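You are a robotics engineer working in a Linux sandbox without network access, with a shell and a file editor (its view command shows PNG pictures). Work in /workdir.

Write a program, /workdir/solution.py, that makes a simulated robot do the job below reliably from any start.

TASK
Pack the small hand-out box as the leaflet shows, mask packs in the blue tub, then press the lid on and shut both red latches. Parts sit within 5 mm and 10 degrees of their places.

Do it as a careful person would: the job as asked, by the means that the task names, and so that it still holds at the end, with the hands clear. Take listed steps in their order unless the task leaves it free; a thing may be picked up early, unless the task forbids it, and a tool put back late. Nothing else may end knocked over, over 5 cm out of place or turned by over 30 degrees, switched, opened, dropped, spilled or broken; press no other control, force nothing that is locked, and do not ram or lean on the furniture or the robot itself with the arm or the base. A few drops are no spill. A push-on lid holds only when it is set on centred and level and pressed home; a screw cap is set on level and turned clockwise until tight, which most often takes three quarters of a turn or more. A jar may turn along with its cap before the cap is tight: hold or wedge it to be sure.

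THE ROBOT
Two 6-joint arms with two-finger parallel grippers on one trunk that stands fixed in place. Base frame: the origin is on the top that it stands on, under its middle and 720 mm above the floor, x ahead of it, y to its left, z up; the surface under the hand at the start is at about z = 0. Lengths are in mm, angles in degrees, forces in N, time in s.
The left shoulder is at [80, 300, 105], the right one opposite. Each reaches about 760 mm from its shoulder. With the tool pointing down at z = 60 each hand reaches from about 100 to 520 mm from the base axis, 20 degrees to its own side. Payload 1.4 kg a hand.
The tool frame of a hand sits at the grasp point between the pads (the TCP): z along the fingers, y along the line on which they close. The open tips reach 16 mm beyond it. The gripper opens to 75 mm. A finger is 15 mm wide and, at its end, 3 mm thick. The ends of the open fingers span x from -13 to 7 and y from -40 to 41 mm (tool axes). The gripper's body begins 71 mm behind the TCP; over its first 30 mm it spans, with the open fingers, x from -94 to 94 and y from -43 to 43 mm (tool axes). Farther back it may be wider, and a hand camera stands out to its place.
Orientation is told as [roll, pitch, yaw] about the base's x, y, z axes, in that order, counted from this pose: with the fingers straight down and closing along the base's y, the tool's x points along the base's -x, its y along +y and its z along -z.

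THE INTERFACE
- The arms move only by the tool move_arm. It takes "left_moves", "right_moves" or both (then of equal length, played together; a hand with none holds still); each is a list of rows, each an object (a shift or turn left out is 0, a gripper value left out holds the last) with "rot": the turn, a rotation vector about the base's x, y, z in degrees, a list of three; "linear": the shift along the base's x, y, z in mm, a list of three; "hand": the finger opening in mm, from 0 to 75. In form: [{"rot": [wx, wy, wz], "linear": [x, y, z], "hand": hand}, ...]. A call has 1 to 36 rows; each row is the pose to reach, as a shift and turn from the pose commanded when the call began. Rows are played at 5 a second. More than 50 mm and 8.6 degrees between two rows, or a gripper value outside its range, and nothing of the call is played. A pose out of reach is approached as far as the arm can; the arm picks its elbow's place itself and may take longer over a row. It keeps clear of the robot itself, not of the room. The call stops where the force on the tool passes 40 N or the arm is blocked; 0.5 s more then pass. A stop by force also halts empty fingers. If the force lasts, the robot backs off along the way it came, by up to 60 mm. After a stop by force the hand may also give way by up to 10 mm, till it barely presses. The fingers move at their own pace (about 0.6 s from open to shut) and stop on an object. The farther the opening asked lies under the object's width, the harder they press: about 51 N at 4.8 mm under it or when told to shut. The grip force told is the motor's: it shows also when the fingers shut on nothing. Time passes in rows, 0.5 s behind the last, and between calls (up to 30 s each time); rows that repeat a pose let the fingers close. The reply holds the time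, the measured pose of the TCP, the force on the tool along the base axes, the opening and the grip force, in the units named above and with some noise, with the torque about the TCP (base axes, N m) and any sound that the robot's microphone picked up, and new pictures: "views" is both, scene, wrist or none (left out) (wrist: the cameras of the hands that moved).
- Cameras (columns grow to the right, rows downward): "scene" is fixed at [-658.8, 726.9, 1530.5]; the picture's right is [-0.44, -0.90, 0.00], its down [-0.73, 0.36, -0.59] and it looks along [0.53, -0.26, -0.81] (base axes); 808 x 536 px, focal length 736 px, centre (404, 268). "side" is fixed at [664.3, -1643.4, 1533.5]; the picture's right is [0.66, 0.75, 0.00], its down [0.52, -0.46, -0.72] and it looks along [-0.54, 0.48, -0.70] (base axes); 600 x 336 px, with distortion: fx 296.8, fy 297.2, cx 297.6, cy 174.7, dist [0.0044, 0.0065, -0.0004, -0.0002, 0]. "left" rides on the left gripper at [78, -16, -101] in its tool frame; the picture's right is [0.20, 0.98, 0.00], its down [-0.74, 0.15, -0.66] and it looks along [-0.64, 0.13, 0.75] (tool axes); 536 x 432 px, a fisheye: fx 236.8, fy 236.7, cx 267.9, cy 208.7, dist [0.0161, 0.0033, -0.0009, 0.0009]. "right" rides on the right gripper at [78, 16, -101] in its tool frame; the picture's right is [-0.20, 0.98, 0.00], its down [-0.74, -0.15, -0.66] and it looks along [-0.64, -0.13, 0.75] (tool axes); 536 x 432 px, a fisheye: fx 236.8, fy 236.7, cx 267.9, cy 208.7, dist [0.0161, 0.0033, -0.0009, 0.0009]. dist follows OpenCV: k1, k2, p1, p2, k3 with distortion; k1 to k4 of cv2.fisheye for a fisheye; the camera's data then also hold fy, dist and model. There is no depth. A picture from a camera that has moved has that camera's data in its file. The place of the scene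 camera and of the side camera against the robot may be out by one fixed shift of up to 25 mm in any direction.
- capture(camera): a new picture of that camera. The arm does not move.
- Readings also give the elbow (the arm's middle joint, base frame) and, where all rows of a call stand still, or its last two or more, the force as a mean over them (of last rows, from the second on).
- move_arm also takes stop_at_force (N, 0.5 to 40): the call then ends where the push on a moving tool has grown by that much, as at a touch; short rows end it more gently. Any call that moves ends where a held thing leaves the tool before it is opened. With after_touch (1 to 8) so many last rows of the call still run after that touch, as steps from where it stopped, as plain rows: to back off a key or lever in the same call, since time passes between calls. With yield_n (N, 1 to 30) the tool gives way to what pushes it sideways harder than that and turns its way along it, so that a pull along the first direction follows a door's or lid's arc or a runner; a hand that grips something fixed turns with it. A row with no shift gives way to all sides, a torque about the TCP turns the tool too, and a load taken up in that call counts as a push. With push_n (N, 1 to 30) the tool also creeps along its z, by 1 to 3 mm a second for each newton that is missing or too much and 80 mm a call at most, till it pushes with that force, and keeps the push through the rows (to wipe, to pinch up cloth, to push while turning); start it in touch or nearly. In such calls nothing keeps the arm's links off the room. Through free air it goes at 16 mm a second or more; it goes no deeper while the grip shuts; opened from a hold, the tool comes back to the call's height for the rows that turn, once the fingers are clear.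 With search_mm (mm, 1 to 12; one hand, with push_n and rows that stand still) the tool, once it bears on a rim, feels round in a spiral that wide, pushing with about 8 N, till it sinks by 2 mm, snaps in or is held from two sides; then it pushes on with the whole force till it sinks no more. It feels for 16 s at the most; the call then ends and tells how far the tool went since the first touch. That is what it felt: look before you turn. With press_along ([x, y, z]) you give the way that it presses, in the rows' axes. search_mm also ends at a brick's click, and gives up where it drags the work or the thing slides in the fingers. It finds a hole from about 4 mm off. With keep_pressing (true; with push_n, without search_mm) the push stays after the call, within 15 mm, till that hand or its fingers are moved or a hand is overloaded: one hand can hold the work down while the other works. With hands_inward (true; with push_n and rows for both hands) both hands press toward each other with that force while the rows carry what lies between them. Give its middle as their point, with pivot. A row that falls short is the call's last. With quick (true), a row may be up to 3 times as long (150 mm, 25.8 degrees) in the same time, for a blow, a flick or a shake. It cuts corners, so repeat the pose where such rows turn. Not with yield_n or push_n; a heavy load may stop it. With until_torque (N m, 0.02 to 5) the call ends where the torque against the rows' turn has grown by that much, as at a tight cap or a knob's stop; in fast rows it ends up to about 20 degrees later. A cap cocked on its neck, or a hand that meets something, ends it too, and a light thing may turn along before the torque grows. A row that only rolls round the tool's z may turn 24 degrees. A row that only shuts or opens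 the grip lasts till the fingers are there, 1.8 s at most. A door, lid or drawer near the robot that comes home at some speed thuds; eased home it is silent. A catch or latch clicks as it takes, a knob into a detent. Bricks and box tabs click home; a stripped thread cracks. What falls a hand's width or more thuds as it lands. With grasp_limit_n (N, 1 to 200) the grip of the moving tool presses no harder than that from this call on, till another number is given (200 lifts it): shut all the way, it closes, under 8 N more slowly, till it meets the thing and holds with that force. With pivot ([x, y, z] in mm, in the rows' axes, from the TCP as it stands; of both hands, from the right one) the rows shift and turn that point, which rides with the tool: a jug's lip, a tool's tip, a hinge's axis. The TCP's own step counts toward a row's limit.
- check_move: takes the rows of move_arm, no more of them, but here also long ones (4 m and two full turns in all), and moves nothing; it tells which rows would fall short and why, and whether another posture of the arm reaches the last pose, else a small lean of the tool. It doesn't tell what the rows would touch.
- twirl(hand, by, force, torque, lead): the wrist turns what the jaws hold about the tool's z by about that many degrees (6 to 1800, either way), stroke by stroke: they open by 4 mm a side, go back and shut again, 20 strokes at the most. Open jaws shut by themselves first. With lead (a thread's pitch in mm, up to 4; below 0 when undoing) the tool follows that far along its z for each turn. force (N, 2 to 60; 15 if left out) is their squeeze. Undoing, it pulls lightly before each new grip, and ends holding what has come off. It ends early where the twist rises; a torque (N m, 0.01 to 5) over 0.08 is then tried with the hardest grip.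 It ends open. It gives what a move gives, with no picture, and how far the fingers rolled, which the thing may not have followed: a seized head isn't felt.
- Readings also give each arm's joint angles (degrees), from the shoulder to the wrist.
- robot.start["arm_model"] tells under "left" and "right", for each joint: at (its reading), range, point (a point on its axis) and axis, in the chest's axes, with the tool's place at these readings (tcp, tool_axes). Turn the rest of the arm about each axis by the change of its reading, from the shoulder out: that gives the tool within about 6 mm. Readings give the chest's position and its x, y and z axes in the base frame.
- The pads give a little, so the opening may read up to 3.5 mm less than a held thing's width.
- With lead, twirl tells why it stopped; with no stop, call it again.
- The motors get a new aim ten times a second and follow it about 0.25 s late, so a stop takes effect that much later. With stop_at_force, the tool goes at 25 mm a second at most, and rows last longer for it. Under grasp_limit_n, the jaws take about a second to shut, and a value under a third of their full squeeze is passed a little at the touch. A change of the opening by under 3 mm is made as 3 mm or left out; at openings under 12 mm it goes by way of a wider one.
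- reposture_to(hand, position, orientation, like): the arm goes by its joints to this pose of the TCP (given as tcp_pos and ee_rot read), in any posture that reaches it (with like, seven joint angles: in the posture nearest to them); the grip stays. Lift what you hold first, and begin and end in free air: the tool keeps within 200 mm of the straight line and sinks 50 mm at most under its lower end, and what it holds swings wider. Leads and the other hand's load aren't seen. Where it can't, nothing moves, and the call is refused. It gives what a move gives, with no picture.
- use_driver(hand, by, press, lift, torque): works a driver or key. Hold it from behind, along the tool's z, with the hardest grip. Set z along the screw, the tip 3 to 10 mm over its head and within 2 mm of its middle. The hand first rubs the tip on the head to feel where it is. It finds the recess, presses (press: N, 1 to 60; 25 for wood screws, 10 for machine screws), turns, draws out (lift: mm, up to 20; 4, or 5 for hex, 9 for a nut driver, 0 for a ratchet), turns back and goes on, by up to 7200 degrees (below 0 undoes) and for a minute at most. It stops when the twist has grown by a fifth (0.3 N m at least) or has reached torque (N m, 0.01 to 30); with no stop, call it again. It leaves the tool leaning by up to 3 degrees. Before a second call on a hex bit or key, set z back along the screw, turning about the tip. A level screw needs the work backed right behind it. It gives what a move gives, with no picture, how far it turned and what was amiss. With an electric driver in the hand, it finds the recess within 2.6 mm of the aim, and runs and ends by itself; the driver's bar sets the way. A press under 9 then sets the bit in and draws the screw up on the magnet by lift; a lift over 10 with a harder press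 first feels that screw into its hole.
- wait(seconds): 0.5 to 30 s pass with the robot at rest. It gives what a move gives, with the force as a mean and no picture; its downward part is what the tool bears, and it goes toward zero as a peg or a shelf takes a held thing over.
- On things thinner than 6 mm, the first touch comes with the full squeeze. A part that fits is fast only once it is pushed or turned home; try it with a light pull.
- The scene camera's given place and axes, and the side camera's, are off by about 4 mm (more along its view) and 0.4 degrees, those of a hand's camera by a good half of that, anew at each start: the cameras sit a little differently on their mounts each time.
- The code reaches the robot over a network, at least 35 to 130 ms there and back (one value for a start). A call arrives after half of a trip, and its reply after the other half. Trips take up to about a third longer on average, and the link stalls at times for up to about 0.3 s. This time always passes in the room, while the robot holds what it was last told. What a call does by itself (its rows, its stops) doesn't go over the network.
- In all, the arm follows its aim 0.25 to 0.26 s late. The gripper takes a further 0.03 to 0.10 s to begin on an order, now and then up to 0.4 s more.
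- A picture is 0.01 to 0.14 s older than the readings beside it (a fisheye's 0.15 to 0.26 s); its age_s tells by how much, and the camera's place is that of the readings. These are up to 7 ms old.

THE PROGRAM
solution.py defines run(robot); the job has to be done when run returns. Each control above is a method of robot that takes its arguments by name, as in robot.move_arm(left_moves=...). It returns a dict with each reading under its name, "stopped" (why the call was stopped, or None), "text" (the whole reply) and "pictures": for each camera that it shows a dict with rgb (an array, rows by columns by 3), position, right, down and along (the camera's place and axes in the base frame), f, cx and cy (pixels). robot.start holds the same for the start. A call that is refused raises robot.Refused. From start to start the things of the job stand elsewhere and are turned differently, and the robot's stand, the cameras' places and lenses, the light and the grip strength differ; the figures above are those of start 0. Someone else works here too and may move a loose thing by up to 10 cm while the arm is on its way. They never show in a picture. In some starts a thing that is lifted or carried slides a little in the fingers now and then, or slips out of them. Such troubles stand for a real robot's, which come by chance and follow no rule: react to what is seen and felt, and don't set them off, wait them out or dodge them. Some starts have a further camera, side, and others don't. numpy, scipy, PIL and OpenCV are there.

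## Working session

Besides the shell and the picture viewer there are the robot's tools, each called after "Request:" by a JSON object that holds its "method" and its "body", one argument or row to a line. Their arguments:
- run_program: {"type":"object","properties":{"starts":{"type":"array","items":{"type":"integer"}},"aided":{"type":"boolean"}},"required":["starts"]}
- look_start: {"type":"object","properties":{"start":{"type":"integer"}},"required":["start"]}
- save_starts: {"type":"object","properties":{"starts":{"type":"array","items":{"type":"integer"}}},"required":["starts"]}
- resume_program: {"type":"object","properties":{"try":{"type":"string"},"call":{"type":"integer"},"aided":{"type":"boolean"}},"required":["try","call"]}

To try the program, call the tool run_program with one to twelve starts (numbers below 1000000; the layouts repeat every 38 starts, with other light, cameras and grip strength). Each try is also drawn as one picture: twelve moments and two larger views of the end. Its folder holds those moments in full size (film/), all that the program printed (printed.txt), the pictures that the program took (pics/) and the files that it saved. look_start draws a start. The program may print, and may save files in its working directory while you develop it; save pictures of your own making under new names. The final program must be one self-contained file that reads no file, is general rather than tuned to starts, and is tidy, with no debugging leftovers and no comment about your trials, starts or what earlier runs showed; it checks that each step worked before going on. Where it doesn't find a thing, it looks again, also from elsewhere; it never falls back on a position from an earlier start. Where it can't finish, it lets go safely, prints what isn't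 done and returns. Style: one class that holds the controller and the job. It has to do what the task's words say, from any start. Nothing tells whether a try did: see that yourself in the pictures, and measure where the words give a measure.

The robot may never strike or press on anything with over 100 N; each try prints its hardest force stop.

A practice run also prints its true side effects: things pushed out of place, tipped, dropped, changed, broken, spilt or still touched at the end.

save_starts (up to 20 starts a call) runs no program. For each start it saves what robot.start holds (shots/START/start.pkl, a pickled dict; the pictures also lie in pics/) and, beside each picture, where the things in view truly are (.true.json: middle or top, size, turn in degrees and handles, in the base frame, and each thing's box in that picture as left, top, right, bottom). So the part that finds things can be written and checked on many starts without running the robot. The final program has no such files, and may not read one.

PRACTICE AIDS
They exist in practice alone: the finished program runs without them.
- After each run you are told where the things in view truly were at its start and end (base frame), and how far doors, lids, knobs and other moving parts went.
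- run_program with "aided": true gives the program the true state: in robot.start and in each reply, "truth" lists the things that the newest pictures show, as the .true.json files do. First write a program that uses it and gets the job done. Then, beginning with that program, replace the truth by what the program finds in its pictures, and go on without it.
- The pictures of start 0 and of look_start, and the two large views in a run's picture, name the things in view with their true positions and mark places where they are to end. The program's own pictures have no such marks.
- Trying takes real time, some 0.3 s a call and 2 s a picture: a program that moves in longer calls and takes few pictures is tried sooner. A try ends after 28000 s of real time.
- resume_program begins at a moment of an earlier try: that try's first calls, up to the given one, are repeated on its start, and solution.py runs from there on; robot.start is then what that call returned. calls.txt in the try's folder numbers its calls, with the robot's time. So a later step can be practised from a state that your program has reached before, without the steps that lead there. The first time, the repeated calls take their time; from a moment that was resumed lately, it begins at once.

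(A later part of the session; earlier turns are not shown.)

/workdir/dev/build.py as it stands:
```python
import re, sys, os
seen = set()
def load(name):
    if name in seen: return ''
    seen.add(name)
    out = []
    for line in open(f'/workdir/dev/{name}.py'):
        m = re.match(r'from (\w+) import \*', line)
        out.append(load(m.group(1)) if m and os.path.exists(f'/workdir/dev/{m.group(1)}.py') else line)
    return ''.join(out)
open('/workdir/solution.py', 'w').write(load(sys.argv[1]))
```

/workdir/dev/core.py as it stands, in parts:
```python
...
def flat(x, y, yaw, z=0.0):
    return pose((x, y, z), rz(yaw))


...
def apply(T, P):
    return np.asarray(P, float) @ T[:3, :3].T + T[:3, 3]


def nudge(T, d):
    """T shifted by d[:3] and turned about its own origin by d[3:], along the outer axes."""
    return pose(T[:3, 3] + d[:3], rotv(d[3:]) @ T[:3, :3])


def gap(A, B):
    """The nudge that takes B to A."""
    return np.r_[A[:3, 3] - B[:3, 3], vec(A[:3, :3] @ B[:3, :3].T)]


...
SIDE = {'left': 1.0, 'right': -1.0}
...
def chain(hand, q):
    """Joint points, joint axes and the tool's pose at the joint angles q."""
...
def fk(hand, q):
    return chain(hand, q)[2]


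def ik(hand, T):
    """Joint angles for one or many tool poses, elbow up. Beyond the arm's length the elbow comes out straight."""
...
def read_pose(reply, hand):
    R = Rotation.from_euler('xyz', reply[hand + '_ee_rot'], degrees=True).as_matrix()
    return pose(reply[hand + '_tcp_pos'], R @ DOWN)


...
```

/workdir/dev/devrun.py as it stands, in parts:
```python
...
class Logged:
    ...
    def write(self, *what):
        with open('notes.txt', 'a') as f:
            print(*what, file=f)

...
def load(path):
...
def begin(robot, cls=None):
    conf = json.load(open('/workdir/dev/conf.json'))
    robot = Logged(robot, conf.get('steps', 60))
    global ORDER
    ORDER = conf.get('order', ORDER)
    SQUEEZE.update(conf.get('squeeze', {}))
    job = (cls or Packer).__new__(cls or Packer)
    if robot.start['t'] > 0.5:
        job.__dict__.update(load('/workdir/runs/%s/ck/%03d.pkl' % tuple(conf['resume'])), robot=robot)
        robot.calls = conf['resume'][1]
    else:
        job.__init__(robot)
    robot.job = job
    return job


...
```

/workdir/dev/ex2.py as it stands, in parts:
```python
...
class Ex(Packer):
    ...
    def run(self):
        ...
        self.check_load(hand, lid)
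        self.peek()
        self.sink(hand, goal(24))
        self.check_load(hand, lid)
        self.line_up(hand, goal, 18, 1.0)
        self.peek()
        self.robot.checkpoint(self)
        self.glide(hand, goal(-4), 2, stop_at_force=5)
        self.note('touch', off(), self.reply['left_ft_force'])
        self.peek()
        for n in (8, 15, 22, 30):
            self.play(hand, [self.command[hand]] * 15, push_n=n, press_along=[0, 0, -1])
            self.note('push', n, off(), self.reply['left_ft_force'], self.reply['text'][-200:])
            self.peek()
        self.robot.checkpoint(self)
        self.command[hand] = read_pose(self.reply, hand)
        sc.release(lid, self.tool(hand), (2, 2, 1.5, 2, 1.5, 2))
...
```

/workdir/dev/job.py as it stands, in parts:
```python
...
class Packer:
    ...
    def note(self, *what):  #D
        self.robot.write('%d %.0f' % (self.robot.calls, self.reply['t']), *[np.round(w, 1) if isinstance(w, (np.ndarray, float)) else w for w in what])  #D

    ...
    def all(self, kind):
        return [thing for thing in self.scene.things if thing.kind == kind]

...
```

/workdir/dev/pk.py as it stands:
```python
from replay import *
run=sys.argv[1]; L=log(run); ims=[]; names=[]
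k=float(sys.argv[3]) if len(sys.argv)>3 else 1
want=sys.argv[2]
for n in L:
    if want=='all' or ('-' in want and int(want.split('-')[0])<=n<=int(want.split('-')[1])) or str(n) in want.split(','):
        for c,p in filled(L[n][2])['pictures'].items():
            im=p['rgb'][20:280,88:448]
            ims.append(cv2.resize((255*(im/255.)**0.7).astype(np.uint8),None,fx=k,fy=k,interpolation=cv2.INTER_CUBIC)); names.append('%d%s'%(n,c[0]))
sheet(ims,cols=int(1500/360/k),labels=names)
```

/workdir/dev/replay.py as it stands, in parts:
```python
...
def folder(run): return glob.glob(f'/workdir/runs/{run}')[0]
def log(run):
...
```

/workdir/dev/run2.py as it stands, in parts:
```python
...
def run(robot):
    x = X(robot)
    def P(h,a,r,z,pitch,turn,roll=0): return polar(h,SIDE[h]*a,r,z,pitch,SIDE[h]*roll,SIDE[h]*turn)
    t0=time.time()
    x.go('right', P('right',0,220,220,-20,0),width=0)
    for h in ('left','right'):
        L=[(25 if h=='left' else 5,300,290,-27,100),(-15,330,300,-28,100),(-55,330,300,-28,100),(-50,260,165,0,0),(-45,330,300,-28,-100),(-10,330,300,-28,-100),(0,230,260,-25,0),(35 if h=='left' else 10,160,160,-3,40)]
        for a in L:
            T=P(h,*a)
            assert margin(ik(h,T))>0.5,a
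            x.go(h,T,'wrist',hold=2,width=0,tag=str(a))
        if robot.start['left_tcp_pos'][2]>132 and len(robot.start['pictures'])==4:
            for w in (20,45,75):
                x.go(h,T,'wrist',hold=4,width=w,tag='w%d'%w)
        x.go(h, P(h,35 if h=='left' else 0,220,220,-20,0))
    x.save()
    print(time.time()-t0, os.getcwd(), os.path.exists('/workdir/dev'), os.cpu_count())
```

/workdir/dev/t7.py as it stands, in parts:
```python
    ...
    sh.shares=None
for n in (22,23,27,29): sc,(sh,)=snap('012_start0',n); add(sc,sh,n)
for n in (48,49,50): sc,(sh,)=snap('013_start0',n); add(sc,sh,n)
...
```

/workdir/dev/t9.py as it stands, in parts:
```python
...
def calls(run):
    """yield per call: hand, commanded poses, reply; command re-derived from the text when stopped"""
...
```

```bash
cd /workdir/dev; cat > t14.py <<'E'
from t9 import *
import t9
np.set_printoptions(precision=2)
def rows(run,base=None):
    sys.argv=[0,0,0,base] if base else [0]
    out=[]
    for n,h,Ts,c,r,kw in calls(run):
        if 'push_n' in kw: break
        if r['stopped'] or 'out of reach' in r['text']: continue
        q=ik(h,read_pose(r,h)); pts,ax,T=chain(h,q)
        F=np.array(r[h+'_ft_force']); M=np.array(r[h+'_torque'])
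        tau=np.sum(ax*(np.cross((T[:3,3]-pts)/1000,F)+M),1)
        out.append((np.radians(q-ik(h,c)),tau,h=='left'))
    return out
for run,base in (('016_start0','015_start0'),('009_start11',None),('009_start6',None),('010_start0',None),('008_start2',None)):
    R=rows(run,base); 
    for side in (True,False):
        E=np.array([r[0] for r in R if r[2]==side]); Tq=np.array([r[1] for r in R if r[2]==side])
        if len(E)<5: continue
        ks=[np.polyfit(E[:,j],Tq[:,j],1) for j in range(6)]
        print(run,side,len(E),'k',np.array([k[0] for k in ks]),'b',np.array([k[1] for k in ks]),'corr',np.array([np.corrcoef(E[:,j],Tq[:,j])[0,1] for j in range(6)]))
R=rows('016_start0','015_start0')
for r in R[-8:]: print(np.degrees(r[0]),r[1])
E
python3 t14.py
```

```text
016_start0 True 13 k [ 56.72 -16.68  22.26  23.33  19.31   5.69] b [ 0.47  2.07 -0.34 -0.47 -1.31  0.14] corr [ 0.93 -0.14  0.21  0.77  0.91  0.95]
016_start0 False 13 k [222.89  88.07 111.27  22.52  16.02  13.07] b [ 0.45  0.71 -3.01  1.05  0.1  -0.13] corr [0.82 0.55 0.68 0.67 0.91 0.94]
009_start11 True 125 k [  1.29  -9.69  13.6  -10.35   1.25   2.27] b [-0.01 -0.08 -0.1   0.01  0.01  0.02] corr [ 0.06 -0.26  0.27 -0.28  0.13  0.31]
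009_start11 False 75 k [ -0.51 -32.93  19.97 -13.42   1.18   1.91] b [ 0.05 -0.15 -0.19  0.14 -0.03 -0.02] corr [-0.02 -0.36  0.26 -0.25  0.16  0.25]
009_start6 True 150 k [ 1.67 -0.9   4.9  -4.77  0.89  3.  ] b [ 0.01 -0.09 -0.2  -0.04 -0.   -0.01] corr [ 0.04 -0.03  0.12 -0.17  0.1   0.28]
009_start6 False 22 k [-23.48   0.89  23.37  -0.91   4.94   5.12] b [-0.    0.06  0.01  0.14 -0.   -0.02] corr [-0.57  0.01  0.25 -0.01  0.24  0.57]
010_start0 True 40 k [ 0.58 -0.68  8.85 -2.49 -0.54 -0.88] b [-0.08 -0.08 -0.24 -0.32  0.04 -0.04] corr [ 0.09 -0.03  0.13 -0.16 -0.11 -0.19]
010_start0 False 10 k [25.22 33.34 98.39 17.37  2.6   4.21] b [-0.01 -0.03 -0.03 -0.1  -0.06  0.03] corr [0.48 0.25 0.36 0.25 0.14 0.55]
008_start2 True 32 k [  4.29  17.21 -27.32  28.93   0.34   1.97] b [-0.11  0.05 -0.06  0.01  0.01  0.05] corr [ 0.06  0.29 -0.42  0.51  0.02  0.17]
008_start2 False 9 k [-16.6   -2.9    0.     0.68   4.78   3.42] b [ 0.02  0.11  0.22  0.12  0.03 -0.07] corr [-0.77 -0.04  0.    0.01  0.35  0.45]
[-1.81  8.71 -2.41 -1.58  7.28 -5.68] [-1.46 -0.91 -2.56 -1.15  1.2  -0.43]
[-0.59 -1.1   2.25  0.93  1.57 -1.08] [-2.19 -1.09  1.33  1.62  0.65 -0.4 ]
[-1.95  8.75 -2.45 -1.66  7.81 -5.98] [-1.51 -1.07 -2.58 -0.93  1.22 -0.44]
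[-0.57 -1.1   2.19  1.42  2.01 -1.12] [-2.28 -1.72  0.59  1.32  0.55 -0.36]
[-2.05  8.51 -2.31 -1.94  8.41 -6.15] [-1.91 -1.25 -3.33 -1.35  1.54 -0.48]
[-0.72 -1.09  2.12  2.    2.08 -1.34] [-2.45 -1.45  1.36  1.83  0.65 -0.42]
[-0.54  8.12 -2.22  0.27  4.26 -1.66] [ 0.26  0.25  0.92  0.49 -0.22  0.13]
[ 0.05 -0.37  1.71 -1.93  0.24  1.21] [-0.36 -0.14 -1.12 -0.78  0.13  0.12]
```

```bash
cd /workdir/dev; python3 - <<'E'
from replay import *
L=log('012_start0')
for n in range(34,46):
    name,kw,r=L[n]; print(n,list(kw)[0][0],r['left_tcp_pos'],r['left_ee_rot'],r['left_ft_force'],np.round(kw['left_moves'][-1]['linear']) if 'left_moves' in kw else '')
s=open('devrun.py').read()
s=s.replace("""        job.__dict__.update(load('/workdir/runs/%s/ck/%03d.pkl' % tuple(conf['resume'])), robot=robot)
""","""        path = '/workdir/runs/%s/ck/%03d.pkl' % tuple(conf['resume'])
        job.__dict__.update(load(path if os.path.exists(path) else path.replace('/ck/', '/snap/')), robot=robot, reply=robot.start)
""")
open('devrun.py','w').write(s)
E
cat > ex6.py <<'E'
from devrun import *
K = np.array([100, 100, 100, 22, 18, 10.])
class Ex(Packer):
    def run(self):
        box = self.all('box')[0]
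        Fs = {'right': box.T @ flat(0, 0, 180), 'left': box.T}
        q0 = {h: ik(h, read_pose(self.reply, h)) for h in SIDE}
        for k in range(8):
            moves = {}
            for h, F in Fs.items():
                q = ik(h, read_pose(self.reply, h))
                pts, ax, T = chain(h, q)
                tip = apply(T, (0, 0, 10))
                tau = np.sum(ax * np.cross((tip - pts) / 1000, -F[:3, 0] * 2.5), 1)
                d = gap(fk(h, q + np.degrees(tau / K)), T)
                moves[h + '_moves'] = [dict(linear=(d[:3] * f).tolist(), rot=(d[3:] * f).tolist()) for f in (0.3, 0.7, 1, 1, 1, 1)]
                self.note('  dq', h, np.degrees(tau / K) * 10)
            self.reply = self.robot.move_arm(**moves, views='wrist')
            for h, F in Fs.items():
                q = ik(h, read_pose(self.reply, h))
                pts, ax, T = chain(h, q)
                tau = np.sum(ax * (np.cross((T[:3, 3] - pts) / 1000, self.reply[h + '_ft_force']) + self.reply[h + '_torque']), 1)
                self.note(k, h, F[:3, :3].T @ gap(T, fk(h, q0[h]))[:3], F[:3, :3].T @ self.reply[h + '_ft_force'], (q - q0[h]) * 10, tau * 10)

def run(robot):
    try:
        begin(robot, Ex).run()
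    except Exception:
        print(traceback.format_exc())
E
echo '{"steps": 2, "order": ["lid"], "resume": ["016_start0", 77]}' > conf.json; python3 build.py ex6
```

```text
34 l [236.4, 204.2, 112.0] [2.8, -44.0, -92.4] [-2.0, 0.3, 0.2] [ -1.   0. -17.]
35 r [236.4, 204.2, 112.0] [2.8, -44.0, -92.4] [-1.1, -1.3, -0.3] 
36 l [236.2, 200.5, 109.7] [3.3, -45.7, -92.8] [-0.1, 4.9, 10.8] [0. 0. 0.]
37 r [236.2, 200.5, 109.7] [3.3, -45.7, -92.8] [-2.0, 4.6, 10.1] 
38 l [236.1, 199.4, 107.7] [3.1, -46.1, -92.6] [0.4, 8.1, 17.8] [0. 0. 0.]
39 r [236.1, 199.4, 107.7] [3.1, -46.1, -92.6] [0.8, 7.0, 17.3] 
40 l [236.7, 196.0, 106.7] [3.3, -47.4, -92.8] [-3.0, 3.8, 17.9] [0. 0. 0.]
41 r [236.7, 196.0, 106.7] [3.3, -47.4, -92.8] [-2.8, 3.2, 17.1] 
42 l [235.9, 187.2, 101.9] [3.2, -51.1, -92.8] [-1.3, 4.0, 27.2] [0. 0. 0.]
43 r [235.9, 187.2, 102.0] [3.2, -51.1, -92.8] [-1.5, 5.5, 27.0] 
44 l [236.9, 192.1, 95.3] [3.2, -48.8, -92.9] [-0.2, 0.3, 13.2] [0. 0. 0.]
45 l [236.6, 208.3, 136.8] [2.0, -42.4, -91.8] [-1.5, -0.7, -1.7] [ 1.  5. 53.]
```

Request:
{"method": "resume_program", "body": {
  "try": "016_start0",
  "call": 77,
  "aided": true
}}

```text
start 0: the program ran to its end; ended at 224 s after 8 calls; force stops 1, the hardest at 40 N; side effects: hb latch left is still touched; hb latch right is still touched; picture: runs/017_start0/film.png
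truly, at the start (base frame, mm): hand-out box middle [235.0, 209.0, 38.0], turned 91.0 degrees; mask tub middle [532.0, 252.0, 22.0], turned 92.0 degrees; face mask pack middle [592.0, 389.0, 28.0], turned -2.0 degrees; pocket wipes pack middle [162.0, -212.0, 28.0], turned -28.0 degrees; pocket gel bottle middle [430.0, -328.0, 33.0], turned 161.0 degrees; face mask pack middle [332.0, 448.0, 28.0], turned -6.0 degrees; pocket wipes pack middle [241.0, -81.0, 28.0], turned -72.0 degrees; pocket gel bottle middle [430.0, 100.0, 33.0], turned 90.0 degrees; face mask pack middle [181.0, 653.0, 28.0], turned -45.0 degrees; pocket wipes pack middle [491.0, -178.0, 28.0], turned 170.0 degrees; pocket gel bottle middle [409.0, 36.0, 33.0], turned -73.0 degrees; face mask pack middle [114.0, 417.0, 28.0], turned -8.0 degrees; pocket wipes pack middle [344.0, -54.0, 28.0], turned 138.0 degrees; pocket gel bottle middle [561.0, 135.0, 33.0], turned -133.0 degrees; face mask pack middle [234.0, 460.0, 28.0], turned 85.0 degrees; pocket wipes pack middle [311.0, -344.0, 28.0], turned -70.0 degrees
truly, at the end (base frame, mm): hand-out box middle [236.0, 211.0, 38.0], turned 91.0 degrees; mask tub middle [532.0, 252.0, 22.0], turned 92.0 degrees; face mask pack middle [592.0, 389.0, 28.0], turned -2.0 degrees; pocket wipes pack middle [162.0, -212.0, 28.0], turned -28.0 degrees; pocket gel bottle middle [430.0, -328.0, 33.0], turned 161.0 degrees; face mask pack middle [332.0, 448.0, 28.0], turned -6.0 degrees; pocket wipes pack middle [241.0, -81.0, 28.0], turned -71.0 degrees; pocket gel bottle middle [430.0, 100.0, 33.0], turned 90.0 degrees; face mask pack middle [181.0, 653.0, 28.0], turned -45.0 degrees; pocket wipes pack middle [491.0, -178.0, 28.0], turned 170.0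 degrees; pocket gel bottle middle [409.0, 36.0, 33.0], turned -73.0 degrees; face mask pack middle [114.0, 417.0, 28.0], turned -8.0 degrees; pocket wipes pack middle [344.0, -54.0, 28.0], turned 138.0 degrees; pocket gel bottle middle [561.0, 135.0, 33.0], turned -133.0 degrees; face mask pack middle [226.0, 447.0, 9.0], turned 101.0 degrees; pocket wipes pack middle [311.0, -344.0, 28.0], turned -70.0 degrees
```

```bash
cd /workdir/runs; grep -v dq 017_start0/notes.txt | cut -c1-220;  grep dq 017_start0/notes.txt | head -2
```

```text
78 212 0 right [-0.7 -0.1  0. ] [15.4 -0.4  6. ] [ 2.2  2.4 -4.4  4.1  3.8  2.1] [-29.4 -20.4  12.4  20.6   8.3  -4.8]
78 212 0 left [-0.4  0.  -0.1] [13.2 -1.2  8.9] [ 3.6 -1.   1.  -0.7  3.1  0.8] [-21.6 -16.5 -37.  -12.1  17.9  -5.3]
79 214 1 right [-1.5 -0.6  0.7] [14.5  3.7  8. ] [ 4.4  2.9 -7.3  7.   6.2  4.8] [-41.2 -27.3  -2.1  13.   10.8  -3.7]
79 214 1 left [-0.8  0.1 -0.7] [14.4  1.1 14.6] [ 5.7 -1.7  2.9 -2.6  5.1  4.1] [-25.  -26.6 -44.8  -6.3  21.7  -6.2]
80 TEXT ['heard: click']
80 215 2 right [-4.1 -0.7  1.7] [18.5  1.7  6.3] [  7.4   4.6 -11.5   6.6   7.6   8.8] [-42.6 -21.3  14.1  22.8  12.7  -5.3]
80 215 2 left [-1.9  1.5 -2.1] [15.8 -1.7 17. ] [ 8.5 -5.2  9.2 -5.8  7.2  6.2] [-25.2 -30.8 -57.7 -12.   22.   -6.3]
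81 217 3 right [-4.6 -0.9  1.8] [20.1  4.2  8.5] [  8.4   4.5 -11.4   6.1   8.3  10.8] [-54.3 -28.6   6.5  20.9  15.8  -5.2]
81 217 3 left [-2.4  1.7 -2.7] [18.2 -2.5 19.9] [ 9.6 -5.9 11.2 -7.1  7.2  6.2] [-29.2 -36.  -68.7 -14.9  24.3  -6.7]
82 219 4 right [-5.4 -1.5  1.9] [22.5  5.   9.9] [ 11.8   3.5 -11.9   6.3  14.2  14.5] [-61.4 -33.7   5.6  22.8  17.4  -6.1]
82 219 4 left [-3.2  1.8 -3.5] [22.8 -0.7 23.7] [ 11.3  -8.8  15.1 -10.5   7.1   7. ] [-37.8 -43.  -77.7 -14.4  31.6  -9.1]
83 221 5 right [-6.  -1.3  1.6] [29.1 -0.3  8.1] [ 12.6   5.5 -14.    7.   15.1  15.1] [-56.7 -26.9  33.3  41.5  17.8  -9.2]
83 221 5 left [-3.8  1.5 -4.8] [23.3 -1.1 25.8] [ 13.5  -7.6  17.2 -13.1   7.5   8.2] [-39.3 -47.1 -83.7 -14.8  31.9  -8.4]
84 TEXT ['stops so far: 1, the hardest at 40 N']
84 222 6 right [-2.6 -0.6  0.9] [3.5 1.6 0.7] [ 11.4   5.5 -16.3  16.5  22.6  13. ] [-11.8  -2.1   2.    3.    3.9  -1.2]
84 222 6 left [ 2.6  0.5 -4.6] [ 5.  -0.4  4. ] [ 13.9 -13.   18.9 -23.3  26.    6. ] [ -9.   -7.3 -15.1  -4.1   6.7  -1.3]
85 TEXT ['stops so far: 1, the hardest at 40 N']
85 224 7 right [-2.5 -1.4  0.8] [ 6.8 -1.7 -1. ] [ 13.9   6.4 -19.1  21.3  27.1  13. ] [-8.3  3.8 19.2 13.4  4.2 -2.3]
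85 224 7 left [ 2.5  0.  -5.7] [ 5.9 -0.7  5.4] [ 16.8 -11.9  20.5 -26.1  28.2   6. ] [ -9.8 -10.5 -20.4  -5.6   7.9  -2.1]
77 210   dq right [  2.8  -0.3  -2.9 -10.5  -6.7   5.5]
77 210   dq left [  2.5   0.2   1.8   7.3 -12.6   6.2]
```

```bash
cd /workdir/dev; cat > t15.py <<'E'
from replay import *
np.set_printoptions(precision=2)
h='right'; cmd=load(folder('015_start0')+'/ck/061.pkl')['command'][h]; L=log('016_start0'); L={n:L[n] for n in L if n<=77}; L.update(log('017_start0'))
E=[];Tq=[]
for n in sorted(L):
    name,kw,r=L[n]
    if n>83: break
    if h+'_moves' in kw:
        w=kw[h+'_moves'][-1]; cmd=nudge(cmd,np.r_[w['linear'],w.get('rot',[0,0,0])])
        q=ik(h,read_pose(r,h)); pts,ax,T=chain(h,q)
        tau=np.sum(ax*(np.cross((T[:3,3]-pts)/1000,r[h+'_ft_force'])+r[h+'_torque']),1)
        print(n,q-ik(h,cmd),tau,r[h+'_torque'])
        if n>=65: E.append(np.radians(q-ik(h,cmd))); Tq.append(tau)
E=np.array(E);Tq=np.array(Tq)
print([np.polyfit(E[:,j],Tq[:,j],1).round(1) for j in range(6)]); print(q)
E
python3 t15.py; python3 pk.py 017_start0 79,80,83,85
```

```text
62 [-0.19 -0.67  1.54 -1.17  0.1   0.19] [-0.17 -0.38 -0.43 -0.09 -0.01  0.03] [-0.05, 0.0, 0.0]
63 [-0.17 -0.35  1.14 -1.05 -0.    0.15] [ 0.09 -0.52 -0.34  0.04 -0.11 -0.01] [-0.08, -0.04, 0.02]
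64 [-0.27 -0.9   2.16 -1.73 -0.54  0.2 ] [ 0.1   0.37  1.47  0.95  0.02 -0.19] [0.01, 0.02, 0.05]
65 [-0.33 -0.69  2.16 -2.02 -0.21 -0.33] [ 0.04  0.72  1.62  0.84  0.14 -0.25] [0.09, -0.03, 0.06]
70 [-0.36 -0.75  2.06 -1.29  0.11 -0.39] [-0.72 -0.13  1.3   1.06  0.2  -0.24] [0.07, -0.01, 0.01]
71 [-0.36 -0.9   2.03 -0.77  0.51 -0.58] [-0.85 -0.06  1.54  1.21  0.31 -0.33] [0.05, -0.04, 0.05]
72 [-0.5  -0.7   1.84 -0.13  0.6  -0.79] [-0.84 -0.39  1.71  1.55  0.23 -0.34] [0.02, -0.03, 0.04]
73 [-0.44 -0.87  2.03  0.19  1.   -0.77] [-1.88 -1.11  0.12  0.66  0.51 -0.25] [0.0, -0.07, 0.01]
74 [-0.5  -1.06  2.22  0.43  1.34 -0.87] [-1.93 -1.03  1.15  1.44  0.52 -0.32] [0.03, -0.05, -0.04]
75 [-0.59 -1.1   2.25  0.93  1.57 -1.08] [-2.19 -1.09  1.33  1.62  0.65 -0.4 ] [0.01, -0.09, -0.03]
76 [-0.57 -1.1   2.19  1.42  2.01 -1.12] [-2.28 -1.72  0.59  1.32  0.55 -0.36] [0.06, -0.12, -0.03]
77 [-0.72 -1.09  2.12  2.    2.08 -1.34] [-2.45 -1.45  1.36  1.83  0.65 -0.42] [0.06, -0.08, -0.05]
78 [-0.82 -0.87  1.91  3.61  3.07 -1.76] [-2.94 -2.04  1.24  2.06  0.83 -0.48] [-0.01, -0.18, -0.09]
79 [-0.88 -0.85  1.88  5.12  3.93 -2.1 ] [-4.12 -2.73 -0.21  1.3   1.08 -0.37] [-0.04, -0.09, -0.08]
80 [-0.86 -0.73  1.71  6.35  4.66 -2.35] [-4.26 -2.13  1.41  2.28  1.27 -0.53] [-0.01, -0.11, -0.13]
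81 [-1.05 -0.82  1.94  7.61  5.3  -2.82] [-5.43 -2.86  0.65  2.09  1.58 -0.52] [-0.08, -0.11, -0.15]
82 [-1.   -1.    2.13  8.99  6.44 -3.12] [-6.14 -3.37  0.56  2.28  1.74 -0.61] [-0.04, -0.1, -0.13]
83 [-1.21 -0.92  2.14 10.48  7.07 -3.78] [-5.67 -2.69  3.33  4.15  1.78 -0.92] [-0.02, -0.19, -0.15]
[array([380.4,   1.7]), array([137.7,   0.7]), array([43.5, -0.4]), array([10.1,  1.2]), array([13.6,  0.2]), array([ 8.7, -0.2])]
[ 49.16  12.85 103.43  43.06  71.28  49.38]
```

```bash
cd /workdir; ls; ls dev runs; wc -l dev/*.py; cat dev/build.py; cat dev/conf.json
```

```text
dev
pics
runs
shots
solution.py
start0
v
dev:
G.pkl
a.py
all3.sh
ba0.py
ba1.py
build.py
cam.py
conf.json
core.py
devrun.py
err1.py
ex1.py
ex2.py
ex3.py
ex4.py
ex5.py
ex6.py
find.py
fing.py
geo.py
gfit.py
job.py
kin.py
lg.py
lids.pkl
lk.py
o1.txt
o2.txt
pk.py
plan.py
replay.py
run1.py
run2.py
run3.py
s3.pkl
see.py
shapes.py
t1.py
t10.py
t11.py
t12.py
t13.py
t14.py
t15.py
t2.py
t3.py
t4.py
t5.py
t6.py
t7.py
t8.py
t9.py
tv.py
vis.py
vw.py

runs:
003_start3
004_start3
005_start3
006_start0
006_start14
006_start5
006_start9
007_start3
008_start2
008_start3
009_start11
009_start6
010_start0
010_start6
011_start0
012_start0
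013_start0
014_start0
015_start0
016_start0
017_start0
    20 dev/a.py
    27 dev/ba0.py
   122 dev/ba1.py
    11 dev/build.py
    33 dev/cam.py
   150 dev/core.py
    88 dev/devrun.py
    27 dev/err1.py
    29 dev/ex1.py
    64 dev/ex2.py
    40 dev/ex3.py
    53 dev/ex4.py
    59 dev/ex5.py
    29 dev/ex6.py
   181 dev/find.py
    17 dev/fing.py
    48 dev/geo.py
    60 dev/gfit.py
   398 dev/job.py
    62 dev/kin.py
    24 dev/lg.py
     9 dev/lk.py
    10 dev/pk.py
   302 dev/plan.py
    55 dev/replay.py
    14 dev/run1.py
    19 dev/run2.py
    51 dev/run3.py
   420 dev/see.py
    94 dev/shapes.py
    29 dev/t1.py
    27 dev/t10.py
    18 dev/t11.py
    27 dev/t12.py
    47 dev/t13.py
    23 dev/t14.py
    15 dev/t15.py
    21 dev/t2.py
    29 dev/t3.py
    12 dev/t4.py
    18 dev/t5.py
    11 dev/t6.py
    15 dev/t7.py
    24 dev/t8.py
    28 dev/t9.py
    46 dev/tv.py
    69 dev/vis.py
    39 dev/vw.py
  3014 total
import re, sys, os
seen = set()
def load(name):
    if name in seen: return ''
    seen.add(name)
    out = []
    for line in open(f'/workdir/dev/{name}.py'):
        m = re.match(r'from (\w+) import \*', line)
        out.append(load(m.group(1)) if m and os.path.exists(f'/workdir/dev/{m.group(1)}.py') else line)
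    return ''.join(out)
open('/workdir/solution.py', 'w').write(load(sys.argv[1]))
{"steps": 2, "order": ["lid"], "resume": ["016_start0", 77]}
```

```bash
cd /workdir/dev; cat core.py shapes.py
```

```text
import cv2
import numpy as np
from scipy.spatial.transform import Rotation

# ---------------------------------------------------------------- poses (mm, degrees)

DOWN = np.diag([-1.0, 1.0, -1.0])
UP = np.array([0.0, 0.0, 1.0])


def rx(a):
    c, s = np.cos(np.radians(a)), np.sin(np.radians(a))
    return np.array([[1, 0, 0], [0, c, -s], [0, s, c]])


def ry(a):
    c, s = np.cos(np.radians(a)), np.sin(np.radians(a))
    return np.array([[c, 0, s], [0, 1, 0], [-s, 0, c]])


def rz(a):
    c, s = np.cos(np.radians(a)), np.sin(np.radians(a))
    return np.array([[c, -s, 0], [s, c, 0], [0, 0, 1]])


def rotv(v):
    return cv2.Rodrigues(np.radians(np.asarray(v, float)))[0]


def vec(R):
    return np.degrees(Rotation.from_matrix(R).as_rotvec())


def pose(p=(0, 0, 0), R=None):
    T = np.eye(4)
    T[:3, 3] = p
    if R is not None:
        T[:3, :3] = R
    return T


def flat(x, y, yaw, z=0.0):
    return pose((x, y, z), rz(yaw))


def inv(T):
    return pose(-T[:3, :3].T @ T[:3, 3], T[:3, :3].T)


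def apply(T, P):
    return np.asarray(P, float) @ T[:3, :3].T + T[:3, 3]


def nudge(T, d):
    """T shifted by d[:3] and turned about its own origin by d[3:], along the outer axes."""
    return pose(T[:3, 3] + d[:3], rotv(d[3:]) @ T[:3, :3])


def gap(A, B):
    """The nudge that takes B to A."""
    return np.r_[A[:3, 3] - B[:3, 3], vec(A[:3, :3] @ B[:3, :3].T)]


def raised(T, dz):
    return pose(UP * dz) @ T


def heading(T):
    return np.degrees(np.arctan2(T[1, 0], T[0, 0]))


def wrap(a, period=360.0):
    return (a + period / 2) % period - period / 2


def norm(v):
    return np.linalg.norm(v, axis=-1)


def unit(v):
    return v / (norm(v)[..., None] + 1e-9)


# ---------------------------------------------------------------- the arms

SIDE = {'left': 1.0, 'right': -1.0}
LOW = np.array([-148.0, -88, 22, -88, 2, -118])
HIGH = np.array([173.0, 118, 175, 88, 178, 118])
UPPER, FORE, WRIST, HAND, CRANK = 264.0, (245.0, 60.0), 74.0, 166.3, 44.0


def shoulder(hand):
    return np.array([60.0, 300 * SIDE[hand], 105.0])


def chain(hand, q):
    """Joint points, joint axes and the tool's pose at the joint angles q."""
    s = SIDE[hand]
    R1 = rz(-s * q[0])
    R2, R3, R4 = R1 @ ry(q[1]), R1 @ ry(q[1] + q[2] - 90), R1 @ ry(q[1] + q[2] + q[3] - 180)
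    R5 = R4 @ rx(s * (q[4] - 90))
    R = R5 @ rz(s * q[5]) @ DOWN
    p1 = shoulder(hand)
    p2 = p1 + R1[:, 0] * 20
    p3 = p2 + R2[:, 2] * UPPER
    p4 = p3 + R3[:, 0] * FORE[0] + R3[:, 2] * FORE[1]
    p5 = p4 - R4[:, 2] * WRIST
    axes = [-s * UP, R1[:, 1], R1[:, 1], R1[:, 1], s * R4[:, 0], s * R5[:, 2]]
    return np.array([p1, p2, p3, p4, p5, p5]), np.array(axes), pose(p5 + R[:, 2] * HAND + R[:, 0] * CRANK, R)


def fk(hand, q):
    return chain(hand, q)[2]


def ik(hand, T):
    """Joint angles for one or many tool poses, elbow up. Beyond the arm's length the elbow comes out straight."""
    s, R = SIDE[hand], T[..., :3, :3]
    x, y, z = np.moveaxis(T[..., :3, 3] - R[..., 2] * HAND - R[..., 0] * CRANK - shoulder(hand), -1, 0)
    yaw, M = np.arctan2(y, x), R * np.diag(DOWN)
    ahead = np.cos(yaw) * M[..., 0, 2] + np.sin(yaw) * M[..., 1, 2]
    across = np.cos(yaw)[..., None] * M[..., 1, :] - np.sin(yaw)[..., None] * M[..., 0, :]
    pitch = np.arctan2(ahead, M[..., 2, 2])
    r, z = np.hypot(x, y) - 20 + WRIST * np.sin(pitch), z + WRIST * np.cos(pitch)
    d, f = np.hypot(r, z), np.hypot(*FORE)
    lean = np.arctan2(r, z) - np.arccos(np.clip((UPPER ** 2 + d * d - f * f) / (2 * UPPER * d), -1, 1))
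    fore = np.arctan2(FORE[1], FORE[0]) - np.arctan2(z - UPPER * np.cos(lean), r - UPPER * np.sin(lean))
    roll, turn = np.arcsin(np.clip(-across[..., 2], -1, 1)), np.arctan2(across[..., 0], across[..., 1])
    return np.degrees(np.stack([-s * yaw, lean, fore - lean, pitch - fore, s * roll, s * turn], -1)) + (0, 0, 90, 90, 90, 0)


def margin(q):
    """Degrees left to the nearest end of a joint's range."""
    return np.minimum(q - LOW, HIGH - q).min(-1)


def polar(hand, out, r, z, pitch=0.0, turn=0.0):
    """A tool pose told from an arm's foot: bearing and turn count outward, pitch counts inward."""
    s = SIDE[hand]
    R = rz(s * out)
    return pose(shoulder(hand) * (1, 1, 0) + R[:, 0] * r + UP * z, R @ ry(pitch) @ rz(s * turn) @ DOWN)


def read_pose(reply, hand):
    R = Rotation.from_euler('xyz', reply[hand + '_ee_rot'], degrees=True).as_matrix()
    return pose(reply[hand + '_tcp_pos'], R @ DOWN)


def other(hand):
    return 'left' if hand == 'right' else 'right'
from core import *

# ---------------------------------------------------------------- shapes

GREY, GREEN, BLUE, ORANGE, RED, DARK, LIGHT = range(7)


def rounded(l, w, r, z, n=4):
    a = np.radians(np.linspace(0, 90, n))
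    q = np.c_[l - r + r * np.cos(a), w - r + r * np.sin(a)]
    q = np.vstack([q, q[::-1] * (-1, 1), -q, q[::-1] * (1, -1)])
    return np.c_[q, np.full(len(q), float(z))]


def ring(r, z):
    return rounded(r, r, r, z, 6)


def slab(x0, x1, y0, y1, z0, z1):
    return np.array([[x0, y0, z0], [x1, y1, z1]], float)


def corners(b):
    return np.array([[x, y, z] for x in b[:, 0] for y in b[:, 1] for z in b[:, 2]])


def pebble(b, r):
    """Points on a block whose edges are rounded."""
    ways = unit(np.indices((2, 2, 2)).reshape(3, -1).T[1:] * 1.0)
    return np.vstack([c + np.sign(c - b.mean(0)) * (ways - 1) * r for c in corners(b)])


# A mark is a colour, a half width, points and, for print on a side, the axes along which that side faces outward.

def outline(colour, *points, facing=None):
    """A convex body that is seen as a patch of one colour."""
    return colour, 0.0, np.vstack(points).astype(float), facing


def line(half, *points, colour=GREY, facing=None):
    """A bright strip along a polyline."""
    return colour, half, np.vstack(points).astype(float), facing


G = dict(br=13.1, ma=22.7, mb=20.2, mc=41.9, md=48.6, me=1.8, mf=14.5, wa=30.2, wb=16.7, wc=28.6, ba=9.9, bb=34.0, xa=-20.6, xb=87.2, xc=119.3, wz=28.2, rx=146.7, ry=105.0, rz=73.9, rr=13.8, pitch=34, ribz=19.8, ribz2=23.3, wl=45.7, ww=10.0, wr=4.0, wh=57.5, capr=8.7, capz=50.5, bh=65.4, tl=55.5, tw=94.5, tr=6, tbl=52.9, tbw=92.4, tz=18.0, th=41.9, mw=8.5, ml=49.6, hx=158, hz=59, px=184.5, pz=51.7, lx=190.0, lz=68.3, lw=33.8, lw2=29.6, ll=154, lwid=111, lh=6, lr=16, s1=40.8, s2=76.6, sl=121.8, sh=8.0, hl=60.5, hw=8.7, hz0=26.3, hz1=36, sw=7.6, hi=49.8, hb=8.2, hr=2.3, hr2=1, hl2=59.9, hw2=8.4, f0=2.6, f1=7.3, f2=24, fz=16.5, fk=-9)
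def marks(G):
    g = type('g', (), G)
    ribs = np.arange(-2.5, 3) * g.pitch
    latch = np.array([[x, s * y, z] for x, y, z in ((g.hx, g.lw, g.hz), (g.px, g.lw, g.pz), (g.lx, g.lw2, g.lz)) for s in (1, -1)])
    r = g.wr
    return {
    'box': [line(2.3, rounded(g.rx, g.ry, g.rr, g.rz), (g.rx, g.ry - g.rr, g.rz))] + [line(1.5, (x, -92, g.wz), (x, 92, g.wz)) for x in (g.xa, g.xb, g.xc)]
        + [line(3.5, (-12, y, g.ribz), (78, y, g.ribz)) for y in ribs] + [line(2.5, (95, y, g.ribz2), (111, y, g.ribz2)) for y in ribs]
        + [outline(RED, latch * (s, 1, 1)) for s in (1, -1)],
    'tub': [outline(DARK, rounded(g.tl, g.tw, g.tr, g.th), rounded(g.tbl, g.tbw, g.tr, 0))] + [line(4, (-40, y, g.tz), (40, y, g.tz)) for y in ribs],
    'mask': [outline(GREEN, rounded(g.ml, g.mw, 0.1, 56, 2))] + [outline(BLUE, corners(slab(-g.ma, g.ma, y, y, g.mb, g.mc)), facing=(0, 1, 0)) for y in (-9, 9)]
        + [outline(GREEN, corners(slab(-g.md, g.md, y, y, g.me, g.mf)), facing=(0, 1, 0)) for y in (-9, 9)],
    'wipes': [outline(BLUE, *[rounded(g.wl - i, g.ww - i, r - i + 0.5, z, 3) for i, z in ((r, 0), (0, r), (0, g.wh - r), (r, g.wh))])]
        + [outline(ORANGE, rounded(g.wa, g.wb, 6, y, 3)[:, [0, 2, 1]] + (0, 0, g.wc), facing=(0, 1, 0)) for y in (-10.5, 10.5)],
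    'bottle': [outline(ORANGE, ring(g.capr, g.capz), ring(g.capr, g.bh))] + [line(1.8, ring(g.br, z), (g.br, 0, z), colour=ORANGE, facing=(1, 1, 0)) for z in (g.ba, g.bb)],
    'lid': [outline(RED, pebble(slab(-g.hl, g.hl, -g.hw, g.hw, g.hz0, g.hz1), g.hr))]
        + [outline(RED, pebble(slab(s * g.hi, s * g.hl2, -g.hw2, g.hw2, g.hb, g.hz0 + 3), g.hr2)) for s in (1, -1)]
        + [outline(LIGHT, corners(slab(-g.sl, g.sl, y - g.sw, y + g.sw, g.sh, g.sh))) for y in (-g.s2, -g.s1, g.s1, g.s2)],
    'fingers': [(DARK, -1.0, np.array([(5.1, -18.9, -42), (3.5, -6.3, -9), (4.3, -1.9, 16), (4.3, 1.9, 16), (3.5, 6.3, -9), (5.1, 18.9, -42)]), None)],
    }
MARKS = marks(G)
RIBS = np.arange(-2.5, 3) * 34.0
SLOTS = np.arange(-2, 3) * 34.0
SOLIDS = {
    'box': [slab(-122 + 100, -19, -97, 97, 0, 28), slab(85.7, 88.7, -97, 97, 0, 28), slab(117.8, 120.8, -97, 97, 0, 28)]
        + [slab(-20, 120, y - 3.5, y + 3.5, 0, 22) for y in RIBS] + [slab(157, 191, -35, 35, 51, 70), slab(-191, -157, -35, 35, 51, 70)],
    'tub': [slab(-56, -52, -95, 95, 0, 44), slab(52, 56, -95, 95, 0, 44), slab(-56, 56, -95, -91, 0, 44), slab(-56, 56, 91, 95, 0, 44)]
        + [slab(-53, 53, y - 4.5, y + 4.5, 0, 19) for y in RIBS],
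    'mask': [slab(-50, 50, -9, 9, 0, 56)],
    'wipes': [slab(-48, 48, -10.5, 10.5, 0, 56)],
    'bottle': [slab(-12, 12, -12, 12, 0, 45), slab(-8.5, 8.5, -8.5, 8.5, 45, 66)],
    'lid': [slab(-59, 59, -7.5, 7.5, 27, 35), slab(-59, -51, -7.5, 7.5, 8, 27), slab(51, 59, -7.5, 7.5, 8, 27)],
    'fingers': [slab(0, 0, 0, 0, 0, 0)],
}
CLEAR_SOLIDS = {
    'box': [slab(-150, -141, -107, 107, 0, 75), slab(141, 150, -107, 107, 0, 75), slab(-150, 150, -107, -99, 0, 75), slab(-150, 150, 99, 107, 0, 75)],
    'lid': [slab(-153, 153, -111, 111, 0, 10)],
}
BOUNDS = {kind: np.array([np.min(SOLIDS[kind] + CLEAR_SOLIDS.get(kind, []), (0, 1)), np.max(SOLIDS[kind] + CLEAR_SOLIDS.get(kind, []), (0, 1))])
          for kind in SOLIDS}
BOUNDS['box'] = slab(-150, 150, -107, 107, 0, 75)
# A finger's sections: place along the tool, back edge, thickness.
FINGER = ((16.5, -10, 2.8), (-9, -31, 7), (-38, -65, 18), (-54, -94, 24))


def finger(width, side, part):
    """Corners of one of the three convex pieces of a finger, in tool axes."""
    return np.array([[x, side * (width / 2 + y), z] for z, back, thick in FINGER[part:part + 2]
                     for x in (7.5, back) for y in (0, thick)])
```

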